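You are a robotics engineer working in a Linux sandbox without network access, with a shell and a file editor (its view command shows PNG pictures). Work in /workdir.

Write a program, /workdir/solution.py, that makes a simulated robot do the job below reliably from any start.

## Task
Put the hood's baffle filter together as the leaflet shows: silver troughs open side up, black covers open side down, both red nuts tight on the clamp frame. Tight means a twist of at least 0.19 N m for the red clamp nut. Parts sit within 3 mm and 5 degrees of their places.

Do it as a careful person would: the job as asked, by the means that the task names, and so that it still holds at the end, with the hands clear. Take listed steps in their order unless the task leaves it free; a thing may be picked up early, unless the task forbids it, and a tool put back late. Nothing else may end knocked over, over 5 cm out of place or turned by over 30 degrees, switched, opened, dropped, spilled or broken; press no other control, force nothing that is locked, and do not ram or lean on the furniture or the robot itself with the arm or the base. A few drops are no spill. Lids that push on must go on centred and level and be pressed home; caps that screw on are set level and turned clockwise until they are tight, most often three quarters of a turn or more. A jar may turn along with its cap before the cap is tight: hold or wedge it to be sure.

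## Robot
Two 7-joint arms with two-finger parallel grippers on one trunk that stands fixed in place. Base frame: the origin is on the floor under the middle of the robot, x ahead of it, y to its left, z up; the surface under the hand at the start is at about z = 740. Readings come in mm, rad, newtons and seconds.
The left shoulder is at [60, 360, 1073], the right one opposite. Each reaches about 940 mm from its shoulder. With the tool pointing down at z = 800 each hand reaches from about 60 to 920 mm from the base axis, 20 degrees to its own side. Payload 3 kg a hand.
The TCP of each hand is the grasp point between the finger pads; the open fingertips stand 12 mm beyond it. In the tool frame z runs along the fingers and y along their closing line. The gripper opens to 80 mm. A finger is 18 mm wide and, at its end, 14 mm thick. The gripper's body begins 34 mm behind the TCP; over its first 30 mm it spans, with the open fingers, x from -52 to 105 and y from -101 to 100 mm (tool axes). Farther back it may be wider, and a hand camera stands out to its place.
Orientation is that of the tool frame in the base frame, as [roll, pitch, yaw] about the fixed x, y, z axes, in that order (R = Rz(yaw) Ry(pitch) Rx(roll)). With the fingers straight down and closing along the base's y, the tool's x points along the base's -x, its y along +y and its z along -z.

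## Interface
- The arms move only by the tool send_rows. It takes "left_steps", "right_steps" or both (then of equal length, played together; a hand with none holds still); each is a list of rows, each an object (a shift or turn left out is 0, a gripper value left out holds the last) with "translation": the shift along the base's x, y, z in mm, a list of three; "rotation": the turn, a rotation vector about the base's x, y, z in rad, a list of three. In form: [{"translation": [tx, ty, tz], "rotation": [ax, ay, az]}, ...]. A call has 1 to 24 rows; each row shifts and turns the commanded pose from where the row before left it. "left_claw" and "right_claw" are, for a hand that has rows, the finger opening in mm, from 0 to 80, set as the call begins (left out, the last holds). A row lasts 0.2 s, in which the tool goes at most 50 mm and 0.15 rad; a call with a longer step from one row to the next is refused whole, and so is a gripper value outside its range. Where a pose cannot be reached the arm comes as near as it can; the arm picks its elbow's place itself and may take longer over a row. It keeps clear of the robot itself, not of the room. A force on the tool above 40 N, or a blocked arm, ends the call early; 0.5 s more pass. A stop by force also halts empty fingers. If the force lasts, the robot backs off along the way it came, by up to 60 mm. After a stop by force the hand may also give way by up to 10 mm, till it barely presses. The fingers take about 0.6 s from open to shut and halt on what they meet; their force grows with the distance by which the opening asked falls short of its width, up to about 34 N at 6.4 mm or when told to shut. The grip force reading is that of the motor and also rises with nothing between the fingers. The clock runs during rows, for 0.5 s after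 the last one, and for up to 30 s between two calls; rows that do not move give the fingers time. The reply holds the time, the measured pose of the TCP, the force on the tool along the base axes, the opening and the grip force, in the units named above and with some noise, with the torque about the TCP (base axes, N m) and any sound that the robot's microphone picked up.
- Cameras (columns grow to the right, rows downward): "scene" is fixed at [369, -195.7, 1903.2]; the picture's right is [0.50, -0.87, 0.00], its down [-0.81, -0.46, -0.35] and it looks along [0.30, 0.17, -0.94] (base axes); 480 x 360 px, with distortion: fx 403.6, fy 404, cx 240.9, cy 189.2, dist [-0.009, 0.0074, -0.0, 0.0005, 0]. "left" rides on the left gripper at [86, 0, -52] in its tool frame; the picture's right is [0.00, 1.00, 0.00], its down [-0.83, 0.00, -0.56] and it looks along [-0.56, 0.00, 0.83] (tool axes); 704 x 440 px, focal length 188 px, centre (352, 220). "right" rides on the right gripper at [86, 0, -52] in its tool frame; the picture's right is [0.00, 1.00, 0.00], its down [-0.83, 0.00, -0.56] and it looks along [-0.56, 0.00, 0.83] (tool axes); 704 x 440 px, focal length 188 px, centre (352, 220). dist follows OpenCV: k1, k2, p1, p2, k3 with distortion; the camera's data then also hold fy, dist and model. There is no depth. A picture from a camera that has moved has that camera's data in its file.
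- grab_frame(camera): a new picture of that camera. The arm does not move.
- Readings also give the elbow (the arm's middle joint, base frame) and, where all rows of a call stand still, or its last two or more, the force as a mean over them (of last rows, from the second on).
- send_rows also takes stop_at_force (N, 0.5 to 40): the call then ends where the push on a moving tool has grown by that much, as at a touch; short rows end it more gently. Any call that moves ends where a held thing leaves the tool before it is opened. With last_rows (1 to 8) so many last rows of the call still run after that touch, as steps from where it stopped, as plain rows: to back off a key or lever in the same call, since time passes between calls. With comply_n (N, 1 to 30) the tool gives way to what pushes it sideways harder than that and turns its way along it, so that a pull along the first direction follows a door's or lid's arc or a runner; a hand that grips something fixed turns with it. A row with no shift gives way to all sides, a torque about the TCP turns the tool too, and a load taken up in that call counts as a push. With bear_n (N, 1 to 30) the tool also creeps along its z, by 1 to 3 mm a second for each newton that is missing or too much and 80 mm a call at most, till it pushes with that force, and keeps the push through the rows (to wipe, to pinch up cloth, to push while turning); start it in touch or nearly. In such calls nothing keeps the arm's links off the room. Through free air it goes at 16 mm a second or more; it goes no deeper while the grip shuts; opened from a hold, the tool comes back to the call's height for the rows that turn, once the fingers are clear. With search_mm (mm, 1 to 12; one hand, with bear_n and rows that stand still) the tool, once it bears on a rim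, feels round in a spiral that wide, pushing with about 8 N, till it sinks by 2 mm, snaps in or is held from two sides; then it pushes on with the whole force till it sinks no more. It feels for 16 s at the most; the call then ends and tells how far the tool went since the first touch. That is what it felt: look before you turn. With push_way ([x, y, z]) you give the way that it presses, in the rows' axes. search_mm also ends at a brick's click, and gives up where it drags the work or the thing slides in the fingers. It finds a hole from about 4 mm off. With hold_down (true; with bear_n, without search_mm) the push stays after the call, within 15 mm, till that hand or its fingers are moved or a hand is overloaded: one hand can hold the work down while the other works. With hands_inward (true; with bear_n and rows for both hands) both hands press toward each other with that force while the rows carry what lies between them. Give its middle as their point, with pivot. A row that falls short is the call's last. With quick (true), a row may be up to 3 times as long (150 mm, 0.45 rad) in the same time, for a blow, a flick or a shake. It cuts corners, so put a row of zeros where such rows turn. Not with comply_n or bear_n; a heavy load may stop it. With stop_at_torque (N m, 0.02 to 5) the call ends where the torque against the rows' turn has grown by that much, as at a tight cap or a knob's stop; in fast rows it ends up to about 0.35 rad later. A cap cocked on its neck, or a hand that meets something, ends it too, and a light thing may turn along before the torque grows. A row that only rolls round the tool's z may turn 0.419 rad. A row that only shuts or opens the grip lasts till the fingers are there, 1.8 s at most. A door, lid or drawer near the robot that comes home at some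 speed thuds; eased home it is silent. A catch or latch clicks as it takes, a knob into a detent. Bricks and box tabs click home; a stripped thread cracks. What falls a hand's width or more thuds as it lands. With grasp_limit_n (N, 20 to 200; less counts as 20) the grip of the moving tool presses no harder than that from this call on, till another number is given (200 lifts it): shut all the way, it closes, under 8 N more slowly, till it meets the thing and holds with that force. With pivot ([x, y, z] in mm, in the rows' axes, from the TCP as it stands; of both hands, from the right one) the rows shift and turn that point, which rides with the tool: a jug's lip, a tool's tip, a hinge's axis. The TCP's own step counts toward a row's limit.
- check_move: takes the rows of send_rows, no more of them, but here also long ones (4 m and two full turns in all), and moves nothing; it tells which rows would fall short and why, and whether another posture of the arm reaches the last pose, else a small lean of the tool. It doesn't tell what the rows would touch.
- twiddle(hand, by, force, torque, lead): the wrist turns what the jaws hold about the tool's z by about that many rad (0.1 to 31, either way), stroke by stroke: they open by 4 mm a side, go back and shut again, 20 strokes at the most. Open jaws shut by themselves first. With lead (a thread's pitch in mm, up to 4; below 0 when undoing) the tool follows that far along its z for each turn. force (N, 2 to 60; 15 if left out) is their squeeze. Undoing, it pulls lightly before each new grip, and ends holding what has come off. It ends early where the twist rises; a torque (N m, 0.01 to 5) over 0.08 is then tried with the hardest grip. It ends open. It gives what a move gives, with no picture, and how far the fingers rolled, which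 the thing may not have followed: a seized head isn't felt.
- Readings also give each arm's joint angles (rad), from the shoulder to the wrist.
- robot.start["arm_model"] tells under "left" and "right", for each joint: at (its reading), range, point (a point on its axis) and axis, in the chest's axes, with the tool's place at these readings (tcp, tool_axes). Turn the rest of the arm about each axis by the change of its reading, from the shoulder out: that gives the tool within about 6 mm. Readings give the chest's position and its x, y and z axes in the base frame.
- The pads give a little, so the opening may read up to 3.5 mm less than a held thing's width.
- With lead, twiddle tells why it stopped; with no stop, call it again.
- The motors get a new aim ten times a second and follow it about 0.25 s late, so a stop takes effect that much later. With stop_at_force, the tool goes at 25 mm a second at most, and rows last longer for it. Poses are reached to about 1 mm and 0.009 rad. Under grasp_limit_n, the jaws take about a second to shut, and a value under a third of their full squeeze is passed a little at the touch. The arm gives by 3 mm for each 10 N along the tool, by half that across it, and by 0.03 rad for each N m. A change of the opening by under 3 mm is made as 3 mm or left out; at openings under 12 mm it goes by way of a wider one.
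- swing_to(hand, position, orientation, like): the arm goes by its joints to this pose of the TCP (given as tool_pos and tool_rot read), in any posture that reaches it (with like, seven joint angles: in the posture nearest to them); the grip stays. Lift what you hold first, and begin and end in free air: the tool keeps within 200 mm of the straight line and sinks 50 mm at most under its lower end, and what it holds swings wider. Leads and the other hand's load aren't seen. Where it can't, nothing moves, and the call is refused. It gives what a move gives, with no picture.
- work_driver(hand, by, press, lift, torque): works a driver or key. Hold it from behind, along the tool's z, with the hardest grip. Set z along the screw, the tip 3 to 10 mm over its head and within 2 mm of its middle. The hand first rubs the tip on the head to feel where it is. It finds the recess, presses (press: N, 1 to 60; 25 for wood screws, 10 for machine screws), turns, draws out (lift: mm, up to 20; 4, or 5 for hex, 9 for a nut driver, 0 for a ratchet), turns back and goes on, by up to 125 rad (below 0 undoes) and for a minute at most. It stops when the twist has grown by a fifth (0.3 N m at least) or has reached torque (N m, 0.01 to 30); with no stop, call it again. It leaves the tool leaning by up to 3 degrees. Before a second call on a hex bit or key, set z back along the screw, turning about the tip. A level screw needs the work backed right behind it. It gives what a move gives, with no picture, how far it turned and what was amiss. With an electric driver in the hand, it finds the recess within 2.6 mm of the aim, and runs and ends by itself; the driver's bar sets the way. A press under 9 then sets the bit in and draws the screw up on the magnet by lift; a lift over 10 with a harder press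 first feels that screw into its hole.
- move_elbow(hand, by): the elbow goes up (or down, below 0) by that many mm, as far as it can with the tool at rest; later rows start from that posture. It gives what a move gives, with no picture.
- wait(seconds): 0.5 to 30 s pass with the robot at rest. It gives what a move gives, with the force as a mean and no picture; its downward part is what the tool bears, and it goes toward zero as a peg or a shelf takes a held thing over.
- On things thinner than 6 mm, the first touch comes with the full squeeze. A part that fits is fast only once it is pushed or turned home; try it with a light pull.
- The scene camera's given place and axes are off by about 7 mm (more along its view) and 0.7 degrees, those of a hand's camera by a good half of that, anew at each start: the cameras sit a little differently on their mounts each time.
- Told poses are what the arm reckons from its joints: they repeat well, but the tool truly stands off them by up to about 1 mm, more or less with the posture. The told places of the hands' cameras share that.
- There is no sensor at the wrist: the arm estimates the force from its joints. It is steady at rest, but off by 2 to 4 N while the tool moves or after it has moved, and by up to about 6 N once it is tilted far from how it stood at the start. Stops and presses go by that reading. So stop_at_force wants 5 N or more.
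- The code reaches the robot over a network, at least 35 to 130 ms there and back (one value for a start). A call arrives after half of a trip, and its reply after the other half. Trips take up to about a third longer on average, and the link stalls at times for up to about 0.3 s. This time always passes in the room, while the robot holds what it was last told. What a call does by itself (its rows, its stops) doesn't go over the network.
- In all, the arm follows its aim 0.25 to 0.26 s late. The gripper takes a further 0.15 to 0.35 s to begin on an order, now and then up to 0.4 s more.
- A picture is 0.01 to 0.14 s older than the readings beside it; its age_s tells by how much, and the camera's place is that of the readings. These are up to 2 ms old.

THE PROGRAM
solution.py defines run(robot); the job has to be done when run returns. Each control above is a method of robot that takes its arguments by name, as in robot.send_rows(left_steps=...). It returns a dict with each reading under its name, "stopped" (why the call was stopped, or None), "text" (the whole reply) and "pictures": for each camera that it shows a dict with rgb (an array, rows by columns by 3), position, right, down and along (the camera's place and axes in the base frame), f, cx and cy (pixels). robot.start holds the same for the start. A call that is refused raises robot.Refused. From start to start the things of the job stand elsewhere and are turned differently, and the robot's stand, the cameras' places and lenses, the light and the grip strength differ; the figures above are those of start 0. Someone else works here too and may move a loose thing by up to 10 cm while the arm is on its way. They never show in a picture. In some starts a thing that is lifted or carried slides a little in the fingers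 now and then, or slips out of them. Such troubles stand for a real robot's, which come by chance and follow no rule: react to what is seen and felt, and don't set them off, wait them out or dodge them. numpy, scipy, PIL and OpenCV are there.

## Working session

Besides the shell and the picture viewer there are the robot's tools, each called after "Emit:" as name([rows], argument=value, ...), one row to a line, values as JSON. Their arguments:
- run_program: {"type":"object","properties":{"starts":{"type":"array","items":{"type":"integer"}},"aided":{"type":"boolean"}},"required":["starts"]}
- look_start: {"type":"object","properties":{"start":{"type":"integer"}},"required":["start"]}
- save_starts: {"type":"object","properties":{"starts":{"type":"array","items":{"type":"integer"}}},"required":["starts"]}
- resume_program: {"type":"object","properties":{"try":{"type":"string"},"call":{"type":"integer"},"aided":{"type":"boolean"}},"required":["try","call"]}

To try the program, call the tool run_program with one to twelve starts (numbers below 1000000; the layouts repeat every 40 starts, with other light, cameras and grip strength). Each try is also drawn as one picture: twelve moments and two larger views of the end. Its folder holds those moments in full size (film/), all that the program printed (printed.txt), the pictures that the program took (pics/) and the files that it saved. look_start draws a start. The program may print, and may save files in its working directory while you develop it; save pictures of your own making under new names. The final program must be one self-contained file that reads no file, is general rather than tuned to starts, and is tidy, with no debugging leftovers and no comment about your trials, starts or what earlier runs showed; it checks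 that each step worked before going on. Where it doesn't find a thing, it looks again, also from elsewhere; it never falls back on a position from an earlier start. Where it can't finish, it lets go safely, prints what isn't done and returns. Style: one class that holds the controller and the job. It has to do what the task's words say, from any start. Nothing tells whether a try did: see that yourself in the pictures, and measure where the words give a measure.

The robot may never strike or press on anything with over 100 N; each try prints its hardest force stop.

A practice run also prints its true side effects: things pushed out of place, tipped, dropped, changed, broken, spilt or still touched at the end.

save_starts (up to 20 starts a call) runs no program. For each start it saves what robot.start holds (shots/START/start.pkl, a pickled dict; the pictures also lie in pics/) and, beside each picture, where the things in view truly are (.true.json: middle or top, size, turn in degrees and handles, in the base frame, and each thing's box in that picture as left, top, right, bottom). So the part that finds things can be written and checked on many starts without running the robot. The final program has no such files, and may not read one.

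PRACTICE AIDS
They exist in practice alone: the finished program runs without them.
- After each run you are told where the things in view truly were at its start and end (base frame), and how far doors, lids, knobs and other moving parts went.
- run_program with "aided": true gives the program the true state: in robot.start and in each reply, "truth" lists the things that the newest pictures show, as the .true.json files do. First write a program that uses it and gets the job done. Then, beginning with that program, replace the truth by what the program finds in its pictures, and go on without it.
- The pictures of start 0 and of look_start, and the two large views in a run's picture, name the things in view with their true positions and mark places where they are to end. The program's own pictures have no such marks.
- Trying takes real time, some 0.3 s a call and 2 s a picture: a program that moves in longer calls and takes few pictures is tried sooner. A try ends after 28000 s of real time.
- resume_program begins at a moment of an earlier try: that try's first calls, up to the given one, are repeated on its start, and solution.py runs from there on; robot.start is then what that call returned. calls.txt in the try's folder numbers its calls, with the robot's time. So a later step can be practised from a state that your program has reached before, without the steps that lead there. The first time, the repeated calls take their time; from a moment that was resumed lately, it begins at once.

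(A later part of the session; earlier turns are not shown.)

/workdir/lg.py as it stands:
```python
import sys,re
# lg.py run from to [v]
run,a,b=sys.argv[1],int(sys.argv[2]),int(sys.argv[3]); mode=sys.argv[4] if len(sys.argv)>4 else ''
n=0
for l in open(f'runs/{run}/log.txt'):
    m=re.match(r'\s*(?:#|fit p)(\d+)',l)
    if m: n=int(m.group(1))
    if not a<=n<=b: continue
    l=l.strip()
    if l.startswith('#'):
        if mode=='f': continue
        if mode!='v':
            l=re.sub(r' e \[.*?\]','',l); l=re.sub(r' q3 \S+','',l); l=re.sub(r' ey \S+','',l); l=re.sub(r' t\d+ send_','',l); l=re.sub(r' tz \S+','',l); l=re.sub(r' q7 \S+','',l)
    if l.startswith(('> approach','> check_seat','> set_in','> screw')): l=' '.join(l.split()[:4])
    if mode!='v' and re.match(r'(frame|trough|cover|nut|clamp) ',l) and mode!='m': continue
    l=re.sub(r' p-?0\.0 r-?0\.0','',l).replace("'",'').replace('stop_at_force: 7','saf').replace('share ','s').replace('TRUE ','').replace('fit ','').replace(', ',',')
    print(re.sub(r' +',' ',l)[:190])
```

```bash
cd /workdir; python lg.py 033_start48 280 445 m | grep -vE "^#[0-9]+ [lr][0-9]+ .*(claw: (20|80)|\]$)" | cut -c1-170 | head -120
```

```text
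p280 cover (662.4 490.8 740.0|y6.1) s0.73 d[-0.6 -0.2 -0. ] yaw -0.9 tilt 0
#282 l6 (648.0 489.2 756.6|y6.3 p-0.1 r0.2) o 53.8 N0 F [-0.3,1.3,3.0] {saf}
#283 l1 (648.0 489.1 756.5|y6.0 p-0.1 r0.2) o 39.5 N24 F [-0.7,1.2,3.0] {left_claw: 0}
p285 held cover (662.3 490.5 792.1|y6.3) s0.58 ch 0.5 d[-0.7 -0.5 0.1] yaw -0.7 tilt 0
> set_in left cover
>> stopped in row 10 (left hand): the held thing left the tool; the commanded pose is now the measured one
p287 held cover (627.4 315.3 792.2|y6.4 p0.0 r-0.1) s0.34 ch 0.0 d[-1.6 -4.7 52.2] yaw -0.6 tilt 0
p287 frame (629.0 91.8 740.2|y179.3 p0.0 r-0.1) s0.73 d[-2. -1.2 0.2] yaw -0.7 tilt 0
> recover
> locate left
#296 t448 swing l0 (574.0 91.1 859.6|y-113.6 p0.0 r0.1) o 79.8 N0 F [0.9,0.8,2.9]
#303 t456 swing l0 (574.4 90.8 860.5|y18.0 p-0.1 r-0.2) o 79.8 N0 F [0.7,-0.6,1.4]
p305 frame (630.6 92.8 740.2|y179.3) s0.65 d[-0.4 -0.2 0.2] yaw -0.7 tilt 0
FALLEN p305 cover True (680.4 88.8 771.0|y-94.7 p-6.2 r0.4) d[-5.5 -3.5 20. ] yaw -4.7 tilt 0
< UNSEATED
> pick right cover grip(14.0 0.0 16.0|y180.0) at(680.4 88.8 771.0|y-94.7 p-6.2 r0.4)
> approach right cover
#307 r17 (678.6 75.8 888.1|y85.4 p6.0 r-0.2) o 54.1 N0 F [-1.0,2.1,0.9] {right_claw: 54}
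p308 cover (682.2 88.0 770.0|y-91.4 p-7.1 r1.4) s0.61 d[-4. -4.2 18.9] yaw -1.4 tilt 0
p310 cover (681.7 87.6 768.7|y-91.7 p-7.4 r1.3) s0.60 d[-4.4 -4.4 17.6] yaw -1.7 tilt 0
#312 r6 (680.7 76.2 786.1|y88.5 p7.4 r-1.6) o 54.1 N0 F [-0.9,1.3,1.1] {saf}
#313 r1 (680.7 76.2 786.1|y88.5 p7.4 r-1.6) o 0.0 N19 F [-0.8,1.2,1.1] {right_claw: 0}
#314 r1 (680.7 76.3 786.1|y88.5 p7.4 r-1.6) o 54.0 N0 F [-0.9,1.3,1.2] {right_claw: 54}
< pick FAILED
> pick right cover grip(28.0 -0.0 16.0|y180.0) at(681.7 87.6 768.7|y-91.7 p-7.4 r1.3)
> approach right cover
#316 r3 (680.2 61.2 888.0|y88.5 p7.3 r-1.3) o 54.0 N0 F [-0.9,1.7,-0.3] {right_claw: 54}
p317 cover (683.1 85.8 768.6|y-91.3 p-7.6 r1.8) s0.64 d[-3.1 -6.2 17.5] yaw -1.3 tilt 0
p319 cover (681.9 83.8 768.2|y-91.7 p-7.6 r1.4) s0.59 d[-4.2 -8.2 17.1] yaw -1.7 tilt 0
#322 r6 (680.9 57.8 787.7|y88.1 p7.5 r-1.4) o 54.0 N0 F [-2.1,2.7,1.7] {saf}
#323 r1 (680.9 57.8 787.7|y88.1 p7.5 r-1.4) o 0.0 N19 F [-2.1,2.6,1.7] {right_claw: 0}
#324 r1 (680.9 57.8 787.7|y88.1 p7.5 r-1.4) o 54.5 N0 F [-2.1,2.7,1.7] {right_claw: 54}
< pick FAILED
> pick right cover grip(14.0 -0.0 16.0|y180.0) at(681.9 83.8 768.2|y-91.7 p-7.6 r1.4)
> approach right cover
#326 r3 (680.6 70.6 885.6|y88.6 p7.6 r-1.4) o 54.5 N0 F [-1.8,-0.1,-0.6] {right_claw: 54}
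p327 cover (683.2 87.4 767.5|y-91.3 p-7.8 r1.7) s0.63 d[-3. -4.6 16.4] yaw -1.3 tilt 0
p329 cover (682.2 87.8 766.8|y-91.8 p-8.1 r1.9) s0.63 d[-4. -4.3 15.7] yaw -1.8 tilt 0
#332 r5 (681.3 75.8 784.4|y88.0 p8.2 r-2.0) o 54.5 N0 F [-1.3,1.5,3.4] {saf}
#333 r1 (681.3 75.9 784.5|y88.0 p8.2 r-2.0) o 0.0 N19 F [-1.3,1.5,3.4] {right_claw: 0}
#334 r1 (681.3 75.8 784.4|y88.0 p8.2 r-2.0) o 53.8 N0 F [-1.3,1.5,3.3] {right_claw: 54}
< pick FAILED
> pick right cover grip(14.0 0.0 17.1|y180.0 p-8.0 r0.0) at(682.2 87.8 766.8|y-91.8 p-8.1 r1.9)
> approach right cover
#336 r4 (680.9 75.0 885.4|y88.5 p0.0 r-1.8) o 53.8 N0 F [0.5,0.6,0.2] {right_claw: 54}
p337 cover (683.0 86.7 767.1|y-91.4 p-7.8 r2.3) s0.62 d[-3.3 -5.3 16.1] yaw -1.4 tilt 0
p339 cover (681.8 85.2 767.1|y-92.0 p-7.8 r3.1) s0.59 d[-4.5 -6.8 16. ] yaw -2.0 tilt 0
#341 r6 (680.2 74.0 785.8|y88.9 p-0.6 r-2.8) o 53.8 N0 F [-0.4,1.2,1.9] {saf}
#342 r1 (680.2 74.0 785.8|y88.9 p-0.6 r-2.8) o 0.0 N19 F [-0.3,1.2,2.0] {right_claw: 0}
#343 r1 (680.2 74.0 785.8|y88.9 p-0.6 r-2.8) o 54.1 N0 F [-0.2,1.2,2.0] {right_claw: 54}
< pick FAILED
> pick right cover grip(42.0 0.0 16.0|y180.0) at(681.8 85.2 767.1|y-92.0 p-7.8 r3.1)
> approach right cover
#345 r4 (678.9 45.1 888.0|y87.9 p7.6 r-3.1) o 54.1 N0 F [-1.1,1.4,-1.2] {right_claw: 54}
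p346 cover (682.8 84.2 768.1|y-91.4 p-7.2 r2.0) s0.60 d[-3.4 -7.9 17. ] yaw -1.4 tilt 0
p348 cover (681.5 80.8 768.5|y-91.8 p-7.3 r1.3) s0.57 d[ -4.6 -11.3 17.5] yaw -1.8 tilt 0
#351 r5 (679.8 41.1 789.8|y88.4 p7.4 r-1.4) o 54.1 N0 F [-0.6,1.7,0.8] {saf}
#352 r1 (679.8 41.1 789.9|y88.4 p7.4 r-1.4) o 0.0 N16 F [-0.7,1.7,0.8] {right_claw: 0}
#353 r1 (679.8 41.1 789.9|y88.4 p7.4 r-1.4) o 54.1 N0 F [-0.6,1.6,0.9] {right_claw: 54}
< pick FAILED
> pick right cover grip(28.0 0.0 16.0|y180.0) at(681.5 80.8 768.5|y-91.8 p-7.3 r1.3)
> approach right cover
#355 r3 (679.7 54.4 886.8|y88.4 p7.4 r-1.4) o 54.1 N0 F [-0.5,2.2,-0.6] {right_claw: 54}
p356 cover (682.8 80.6 770.0|y-91.1 p-6.3 r1.6) s0.62 d[ -3.4 -11.6 18.9] yaw -1.1 tilt 0
p358 cover (681.5 78.5 769.5|y-91.5 p-6.6 r2.4) s0.62 d[ -4.8 -13.7 18.4] yaw -1.5 tilt 0
#361 r6 (680.4 53.0 788.2|y88.6 p6.8 r-2.6) o 54.1 N0 F [-0.4,1.6,1.9] {saf}
#362 r1 (680.5 52.9 788.2|y88.6 p6.8 r-2.6) o 0.0 N19 F [-0.4,1.6,2.0] {right_claw: 0}
#363 r1 (680.5 52.9 788.2|y88.6 p6.8 r-2.6) o 54.5 N0 F [-0.3,1.7,1.9] {right_claw: 54}
< pick FAILED
> pick right cover grip(14.0 0.0 16.0|y180.0) at(681.5 78.5 769.5|y-91.5 p-6.6 r2.4)
> approach right cover
#365 r3 (680.0 65.3 885.8|y88.7 p6.5 r-2.2) o 54.5 N0 F [-1.6,1.8,0.0] {right_claw: 54}
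p366 cover (682.7 82.1 769.5|y-91.1 p-6.4 r2.3) s0.62 d[ -3.6 -10.1 18.4] yaw -1.1 tilt 0
p368 cover (681.6 82.3 769.4|y-91.5 p-6.4 r1.5) s0.57 d[-4.6 -9.9 18.3] yaw -1.5 tilt 0
#370 r6 (680.9 70.2 787.4|y88.3 p6.5 r-1.5) o 54.5 N0 F [-0.7,1.2,1.0] {saf}
#371 r1 (680.9 70.1 787.4|y88.3 p6.5 r-1.5) o 0.0 N19 F [-0.7,1.2,1.0] {right_claw: 0}
#372 r1 (680.9 70.1 787.4|y88.3 p6.5 r-1.5) o 53.8 N0 F [-0.7,1.1,1.0] {right_claw: 54}
< pick FAILED
> pick left cover grip(-28.0 0.0 16.0|y-0.0) at(681.6 82.3 769.4|y-91.5 p-6.4 r1.5)
> approach left cover
#375 t557 swing l0 (539.8 370.2 1228.7|y-0.2 p0.1 r-0.0) o 79.8 N0 F [0.4,2.0,1.5]
#376 l15 (681.9 111.1 882.5|y-91.6 p-6.5 r1.7) o 53.8 N0 F [-1.6,2.3,1.6] {left_claw: 54}
p377 cover (680.7 80.6 770.4|y-91.8 p-6.9 r0.3) s0.41 d[ -5.3 -11.5 19.4] yaw -1.8 tilt 0
p379 cover (679.7 83.7 769.7|y-92.4 p-7.1 r0.3) s0.27 d[-6.3 -8.5 18.6] yaw -2.4 tilt 0
> locate left
p390 frame (630.4 93.7 740.1|y179.3 p-0.1 r-0.1) s0.71 d[-0.6 0.7 0.1] yaw -0.7 tilt 0
FALLEN p390 cover False (680.7 80.6 770.4|y-91.8 p-6.9 r0.3) d[ -5.3 -11.5 19.4] yaw -1.8 tilt 0
> survey
#391 t582 swing l0 (680.5 80.8 860.8|y61.6 p-0.1 r-0.2) o 79.8 N0 F [0.0,2.5,1.0]
#401 t597 swing r0 (449.2 -297.0 1039.1|y5.5 p-0.2 r0.0) o 19.8 N0 F [0.2,1.7,0.5]
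mat [676,-509,217,1075] leaflet (949.0 103.0 740.0|y0.0)
frame None (631.0 94.0 740.0|y179.3)
trough 0 (712.0 93.1 744.0|y-90.7)
trough 2 (604.0 94.3 744.0|y-90.7)
trough 1 (658.0 93.7 744.0|y-90.7)
trough 3 (550.0 94.9 744.0|y-90.7)
cover 4 (685.0 93.4 751.0|y89.3)
clamp None (733.0 -197.0 740.0|y90.0)
nut None (478.0 -323.0 740.0|y0.0)
nut None (529.0 -338.0 740.0|y0.0)
cover None (628.0 319.0 740.0|y6.0)
cover None (703.0 574.0 740.0|y168.0)
< UNSEATED
< approach FAILED
< pick FAILED
> pick left cover grip(-28.0 0.0 16.0|y-0.0) at(628.0 319.0 740.0|y6.0)
> approach left cover
#404 l11 (600.8 316.9 854.7|y5.8 p0.1 r-0.1) o 54.1 N0 F [-0.5,1.6,2.3] {left_claw: 54}
p405 cover (627.6 319.5 740.0|y6.0) s0.84 d[-1.4 -0.5 -0. ] yaw -1.0 tilt 0
p407 cover (649.8 307.1 740.0|y5.9) s0.14 d[-53.2 43.1 -0. ] yaw -0.1 tilt 0
> survey
#414 t621 swing l0 (691.2 323.3 1038.5|y-73.1 p-0.2 r-0.3) o 20.1 N0 F [-1.6,2.2,0.7]
#419 t625 swing r0 (446.5 -294.5 1040.6|y3.9 p0.0 r-0.3) o 19.8 N0 F [-2.3,0.9,0.5]
mat [676,-509,217,1075] leaflet (949.0 103.0 740.0|y0.0)
frame None (631.0 94.0 740.0|y179.3)
trough 0 (712.0 93.1 744.0|y-90.7)
trough 2 (604.0 94.3 744.0|y-90.7)
trough 1 (658.0 93.7 744.0|y-90.7)
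trough 3 (550.0 94.9 744.0|y-90.7)
cover 4 (685.0 93.4 751.0|y89.3)
```

```bash
cd /workdir; python lg.py 033_start48 286 292 m | cut -c1-170; grep -h -B1 -A2 "left the tool" runs/0[23]*/log.txt | grep -E "^ *#" | grep -oE " o [0-9.]+" | awk 'NR%1==0{printf "%s ",$2}' | cut -c1-600; echo; python lg.py 033_start56 372 660 m | grep -vE "^#[0-9]+ [lr][0-9]+ .*(claw: (20|80)|\]$)|swing|^(trough|cover|nut|clamp|frame|mat) " | cut -c1-150 | head -150
```

```text
#286 l10 (612.9 313.9 808.7|y6.1 p-0.1 r0.0) o 21.7 N0 F [1.4,3.2,2.9]
>> stopped in row 10 (left hand): the held thing left the tool; the commanded pose is now the measured one
p287 held cover (627.4 315.3 792.2|y6.4 p0.0 r-0.1) s0.34 ch 0.0 d[-1.6 -4.7 52.2] yaw -0.6 tilt 0
p287 frame (629.0 91.8 740.2|y179.3 p0.0 r-0.1) s0.73 d[-2. -1.2 0.2] yaw -0.7 tilt 0
#288 l19 (575.0 106.2 810.0|y-91.1 p0.1 r0.0) o 0.0 N19 F [1.3,2.3,1.6]
#289 l4 (574.9 106.2 784.6|y-91.1) o 0.0 N19 F [1.8,-0.3,2.3]
#290 l3 (575.1 107.0 784.1|y-90.8 p-0.1 r0.5) o 0.0 N18 F [0.3,-0.2,2.0]
#291 l3 (575.5 106.9 784.6|y-90.9 p-0.1 r0.1) o 0.0 N19 F [-0.4,1.1,2.5]
> recover
> locate left
0.0 17.0 0.0 0.0 0.0 0.0 0.0 0.0 0.0 29.4 14.9 0.0 25.8 0.0 24.6 0.0 0.0 0.0 0.0 0.0 0.0 0.0 0.0 21.7 29.6 0.0 0.0 0.0 0.0 0.0 0.0 0.0 29.4 

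#374 l5 (543.0 451.7 756.4|y-1.0 p0.1 r0.0) o 53.9 N0 F [1.4,1.1,-0.7] {saf}
#375 l1 (542.9 451.6 756.3|y-1.0 p0.1 r0.0) o 39.5 N33 F [1.3,1.1,-0.5] {left_claw: 0}
p377 held cover (558.0 450.6 790.6|y179.0 p0.3 r0.1) s0.99 ch 1.6 d[-0. 0.6 -1.4] yaw 0.0 tilt 0
> set_in left cover
>> stopped in row 5 (left hand): the held thing left the tool; the commanded pose is now the measured one
p379 held cover (587.4 345.0 791.6|y178.2 p0.1 r-0.2) s0.23 ch 0.0 d[ 10.4 -38. 51.6] yaw -1.8 tilt 0
p379 frame (697.2 130.6 740.2|y-93.8) s0.86 d[1.2 0.6 0.2] yaw 0.2 tilt 0
> recover
> locate left
p397 frame (696.0 130.8 740.2|y-93.7) s0.73 d[0. 0.7 0.2] yaw 0.3 tilt 0
FALLEN p397 cover True (694.4 182.3 767.4|y176.8 p-2.3 r0.0) d[-4.3 -2.7 16.4] yaw 0.8 tilt 0
< UNSEATED
> pick left cover grip(28.0 0.0 16.0|y180.0) at(694.4 182.3 767.4|y176.8 p-2.3 r0.0)
> approach left cover
#399 l11 (666.7 184.4 884.4|y-3.2 p2.4 r0.0) o 53.5 N0 F [1.7,0.5,2.1] {left_claw: 54}
p400 cover (690.7 183.5 763.8|y176.5 p-1.9 r0.7) s0.63 d[-8. -1.4 12.8] yaw 0.5 tilt 0
p402 cover (688.8 182.5 763.5|y176.9 p-2.5 r2.7) s0.56 d[-9.9 -2.2 12.5] yaw 0.9 tilt 0
#404 l6 (662.0 184.9 780.2|y-3.3 p2.6 r-2.9) o 53.5 N0 F [1.5,2.0,0.9] {saf}
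#405 l1 (662.0 184.9 780.3|y-3.3 p2.6 r-2.9) o 0.0 N25 F [1.5,2.0,1.0] {left_claw: 0}
#406 l1 (662.0 184.9 780.3|y-3.3 p2.6 r-2.9) o 53.5 N0 F [1.5,1.9,1.0] {left_claw: 54}
< pick FAILED
> pick left cover grip(14.0 0.0 16.0|y180.0) at(688.8 182.5 763.5|y176.9 p-2.5 r2.7)
> approach left cover
#408 l3 (675.6 184.2 880.3|y-3.3 p2.6 r-2.9) o 53.5 N0 F [2.9,1.1,0.7] {left_claw: 54}
p409 cover (692.0 183.9 759.7|y176.7 p-1.8 r4.8) s0.69 d[-6.8 -0.5 8.7] yaw 0.7 tilt 0
p411 cover (691.9 186.9 758.7|y175.0 p-1.7 r4.7) s0.61 d[-6.8 2.5 7.6] yaw -1.0 tilt 0
#413 l6 (678.8 188.9 775.2|y-5.0 p1.9 r-4.8) o 53.5 N0 F [0.8,0.2,2.6] {saf}
#414 l1 (678.4 188.7 775.2|y-4.9 p2.0 r-4.7) o 39.2 N33 F [1.4,0.9,2.6] {left_claw: 0}
p416 held cover (690.4 188.5 795.8|y175.3 p-1.8 r4.7) s0.47 ch 1.9 d[-9.3 3. 7.8] yaw -0.7 tilt 0
> set_in left cover
p418 held cover (669.4 78.2 792.2|y176.4 p-1.0 r0.2) s0.69 ch 7.3 d[-1.5 2.2 5.2] yaw -0.6 tilt 5
p418 frame (695.7 132.1 741.2|y-93.7) s0.80 d[-0.3 1.1 1.2] yaw 0.3 tilt 0
p428 held cover (684.3 77.9 771.0|y176.4 p0.3 r0.2) s0.63 ch 8.3 d[-9.7 2.9 7. ] yaw 0.4 tilt 2
p428 frame (695.7 131.9 741.2|y-93.9 p0.1 r0.0) s0.78 d[-0.3 0.9 1.2] yaw 0.1 tilt 0
p436 held cover (686.1 78.5 774.2|y176.2 p-2.4 r0.0) s0.61 ch 9.2 d[-15.6 3.5 12.2] yaw 0.2 tilt 3
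p436 frame (695.6 130.5 740.8|y-93.2 p0.1 r0.1) s0.82 d[0.6 0.5 0.8] yaw 0.8 tilt 0
p440 held cover (687.4 76.7 775.2|y176.9 p-7.2 r0.1) s0.55 ch 18.2 d[-20.7 3.7 18.1] yaw -0.1 tilt 6
p440 frame (695.9 130.2 741.0|y-93.2 p0.1 r0.1) s0.88 d[0.8 0.2 1. ] yaw 0.8 tilt 0
>> stopped in row 3 (left hand): the force on the tool passed its limit at 41 N (the readings are from after the stop); the commanded pose is now the 
>> stopped in row 3 (left hand): the force on the tool passed its limit at 43 N (the readings are from after the stop); the commanded pose is now the 
p448 held cover (691.6 76.2 775.7|y176.6 p-1.6 r0.1) s0.68 ch 3.9 d[-25.2 4.2 18.7] yaw 0.6 tilt 6
p448 frame (695.5 130.5 741.2|y-93.3 p0.0 r0.1) s0.71 d[0.5 0.5 1.2] yaw 0.7 tilt 0
>> stopped in row 2 (left hand): the force on the tool passed its limit at 40 N (the readings are from after the stop); the commanded pose is now the 
p456 held cover (690.3 76.0 766.1|y176.6 p-7.8 r0.2) s0.59 ch 17.5 d[-26.7 4. 8.1] yaw 0.6 tilt 7
p456 frame (695.0 130.6 741.2|y-93.5) s0.73 d[0. 0.6 1.2] yaw 0.5 tilt 0
#457 l4 (695.6 74.7 771.3|y-3.5 p-11.4 r-0.2) o 39.5 N33 F [-1.1,1.2,6.8] {saf}
>> stopped in row 2 (left hand): the force on the tool passed its limit at 45 N (the readings are from after the stop); the commanded pose is now the 
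p458 held cover (690.6 76.9 766.0|y176.6 p-7.8 r0.2) s0.46 ch 0.0 d[-27.4 4.9 8. ] yaw 0.6 tilt 7
p460 held cover (691.3 76.5 775.2|y176.6 p-7.8 r0.2) s0.52 ch 0.1 d[-26.8 4.5 8.2] yaw 0.6 tilt 7
p460 frame (695.4 130.3 741.2|y-93.3) s0.89 d[0.4 0.3 1.2] yaw 0.7 tilt 0
p470 held cover (692.1 76.7 767.1|y176.7 p-0.1 r-0.1) s0.40 ch 0.2 d[-27.9 4.7 8.1] yaw 0.7 tilt 7
p470 frame (693.4 131.2 741.4|y-92.8) s0.71 d[-1.6 1.2 1.4] yaw 1.2 tilt 0
p473 held cover (692.2 76.9 760.8|y177.2 p7.4 r0.1) s0.54 ch 19.1 d[-27.7 3.9 0.7] yaw 0.2 tilt 7
p473 frame (695.5 130.5 740.9|y-93.4) s0.71 d[0.5 0.5 0.9] yaw 0.6 tilt 0
p477 held cover (695.2 76.6 769.7|y176.5 p1.6 r-0.0) s0.54 ch 3.9 d[-24. 4.6 5.7] yaw 0.5 tilt 1
p477 frame (695.4 130.4 741.2|y-93.5) s0.82 d[0.4 0.4 1.2] yaw 0.5 tilt 0
p479 held cover (693.1 76.4 769.8|y176.6 p1.9 r-0.2) s0.75 ch 4.8 d[-23.1 4.4 6.8] yaw 0.6 tilt 2
p479 frame (695.9 130.3 741.1|y-93.3 p0.0 r0.1) s0.79 d[0.9 0.3 1.1] yaw 0.7 tilt 0
#480 l4 (693.3 74.5 770.9|y-3.6 p-10.0 r0.2) o 39.5 N33 F [-0.4,2.8,0.9] {saf}
>> stopped in row 4 (left hand): the force on the tool changed by as much as was asked; the commanded pose now lies on the rows line,as far along as t
p481 held cover (689.7 76.7 765.7|y176.7 p-7.8 r-0.2) s0.58 ch 19.4 d[-25.3 4.6 8.7] yaw 0.7 tilt 6
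p483 held cover (692.8 76.1 781.6|y176.6 p0.2 r-0.2) s0.80 ch 18.7 d[-23.2 4.1 13.6] yaw 0.6 tilt 7
p483 frame (695.8 130.4 740.9|y-93.2 p0.0 r0.1) s0.79 d[0.8 0.4 0.9] yaw 0.8 tilt 0
> recover
> set_down
#487 l4 (694.5 184.5 772.2|y-4.2 p-8.7 r-4.6) o 39.5 N32 F [1.1,0.9,1.8] {saf}
>> stopped in row 2 (left hand): the force on the tool changed by as much as was asked; the commanded pose now lies on the rows line,as far along as t
#488 l1 (693.0 184.9 771.9|y-4.2 p-8.3 r-4.9) o 53.5 N0 F [0.3,1.1,0.8] {left_claw: 54}
> survey
> press_home 2
#503 l14 (675.9 101.3 809.1|y-3.1 p0.4 r-0.2) o 0.0 N26 F [0.3,1.4,2.0] {left_claw: 0}
#505 l5 (675.9 101.2 772.3|y-3.1 p0.3 r-0.2) o 0.0 N26 F [0.0,1.7,2.2] {saf}
#506 l7 (675.8 101.6 761.3|y-3.1 p0.3 r-0.2) o 0.0 N26 F [0.9,4.2,1.6] {saf}
#507 l4 (676.6 101.3 760.7|y-3.1 p0.2 r-0.2) o 0.0 N26 F [-1.7,5.2,7.0] {bear_n: 6}
TOUCH trough 1.4 d[ 1.5 -3. 0. ] yaw -0.2 tilt 0
> press_home 4
#509 l4 (679.3 182.2 824.3|y-3.2 p0.0 r0.2) o 0.0 N26 F [0.9,0.6,1.0] {left_claw: 0}
#512 l4 (680.0 182.2 790.8|y-3.2 p-0.1 r-0.3) o 0.0 N25 F [1.6,1.8,1.2] {saf}
#513 l7 (680.6 181.8 781.7|y-3.2 p-0.3 r-0.4) o 0.0 N26 F [-0.3,1.4,6.5] {saf}
#514 l4 (680.6 181.9 781.7|y-3.2 p-0.3 r-0.4) o 0.0 N26 F [-0.2,1.4,6.5] {bear_n: 6}
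#515 l4 (680.5 181.8 781.7|y-3.2 p-0.3 r-0.4) o 0.0 N26 F [0.9,1.5,4.7] {bear_n: 6}
#516 l4 (680.3 179.9 781.6|y-3.1 p-0.3 r-0.3) o 0.0 N26 F [-1.1,4.4,6.8] {bear_n: 6}
#517 l4 (680.9 184.0 781.8|y-3.3 p-0.2 r-0.4) o 0.0 N26 F [-0.8,-1.2,3.9] {bear_n: 6}
#518 l4 (681.6 183.1 781.6|y-3.1 p-0.3 r-0.3) o 0.0 N26 F [-2.9,3.3,7.3] {bear_n: 6}
TOUCH cover 4.4 d[-16.9 -3.1 -6. ] yaw 0.8 tilt 6
< press_home FAILED
> locate left
p531 frame (696.1 129.6 740.0|y-93.3) s0.71 d[ 1.1 -0.4 0. ] yaw 0.7 tilt 0
FALLEN p531 cover True (715.5 185.5 769.6|y175.9 p-1.3 r-1.4) d[-1.4 1.4 12.6] yaw -0.1 tilt 6
< UNSEATED
> press_home 3
#532 l12 (671.3 49.8 808.4|y-3.0 p0.1 r0.2) o 0.0 N26 F [1.6,2.0,1.2] {left_claw: 0}
#534 l4 (671.5 50.3 773.4|y-3.0 p0.1 r0.2) o 0.0 N26 F [1.1,1.0,2.7] {saf}
#535 l8 (671.4 50.3 761.5|y-3.0 p0.1 r0.2) o 0.0 N25 F [-0.2,-0.1,2.5] {saf}
#536 l4 (671.5 50.3 760.7|y-3.0 p0.0 r0.2) o 0.0 N26 F [-1.6,1.3,6.5] {bear_n: 6}
TOUCH trough 1.4 d[ 0.5 -0.2 0. ] yaw 0.7 tilt 0
> locate left
p549 frame (696.1 129.6 740.1|y-93.4 p-0.1 r0.1) s0.72 d[ 1. -0.4 0.1] yaw 0.6 tilt 0
FALLEN p549 cover True (717.6 184.6 767.4|y175.5 p-1.3 r1.5) d[ 0.7 0.8 10.4] yaw -0.5 tilt 6
< UNSEATED
> locate left
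p561 frame (696.0 129.7 740.2|y-93.4 p-0.1 r0.1) s0.71 d[ 1. -0.2 0.2] yaw 0.6 tilt 0
FALLEN p561 cover False (691.9 186.9 758.7|y175.0 p-1.7 r4.7) d[-24.8 3.5 1.6] yaw -1.0 tilt 6
> survey
< UNSEATED
> survey
> locate right
p597 frame (695.5 130.1 740.1|y-93.3) s0.72 d[0.5 0.1 0.1] yaw 0.7 tilt 0
FALLEN p597 cover True (717.7 184.3 757.0|y175.8 p6.2 r0.4) d[ 0. 0.4 -0. ] yaw -0.2 tilt 6
< UNSEATED
> survey
> locate right
p621 frame (695.9 130.0 740.0|y-93.3 p0.0 r-0.1) s0.73 d[ 0.9 -0. 0. ] yaw 0.7 tilt 0
FALLEN p621 cover True (718.0 184.4 756.9|y175.8 p6.3 r0.0) d[ 0.2 0.4 -0.2] yaw -0.2 tilt 6
< UNSEATED
> survey
> locate right
p645 frame (695.7 130.0 740.1|y-93.3 p0.0 r-0.1) s0.75 d[ 0.7 -0. 0.1] yaw 0.7 tilt 0
FALLEN p645 cover True (717.9 184.1 757.2|y175.8 p6.1 r0.8) d[0.1 0.2 0.1] yaw -0.2 tilt 6
< UNSEATED
> survey
```

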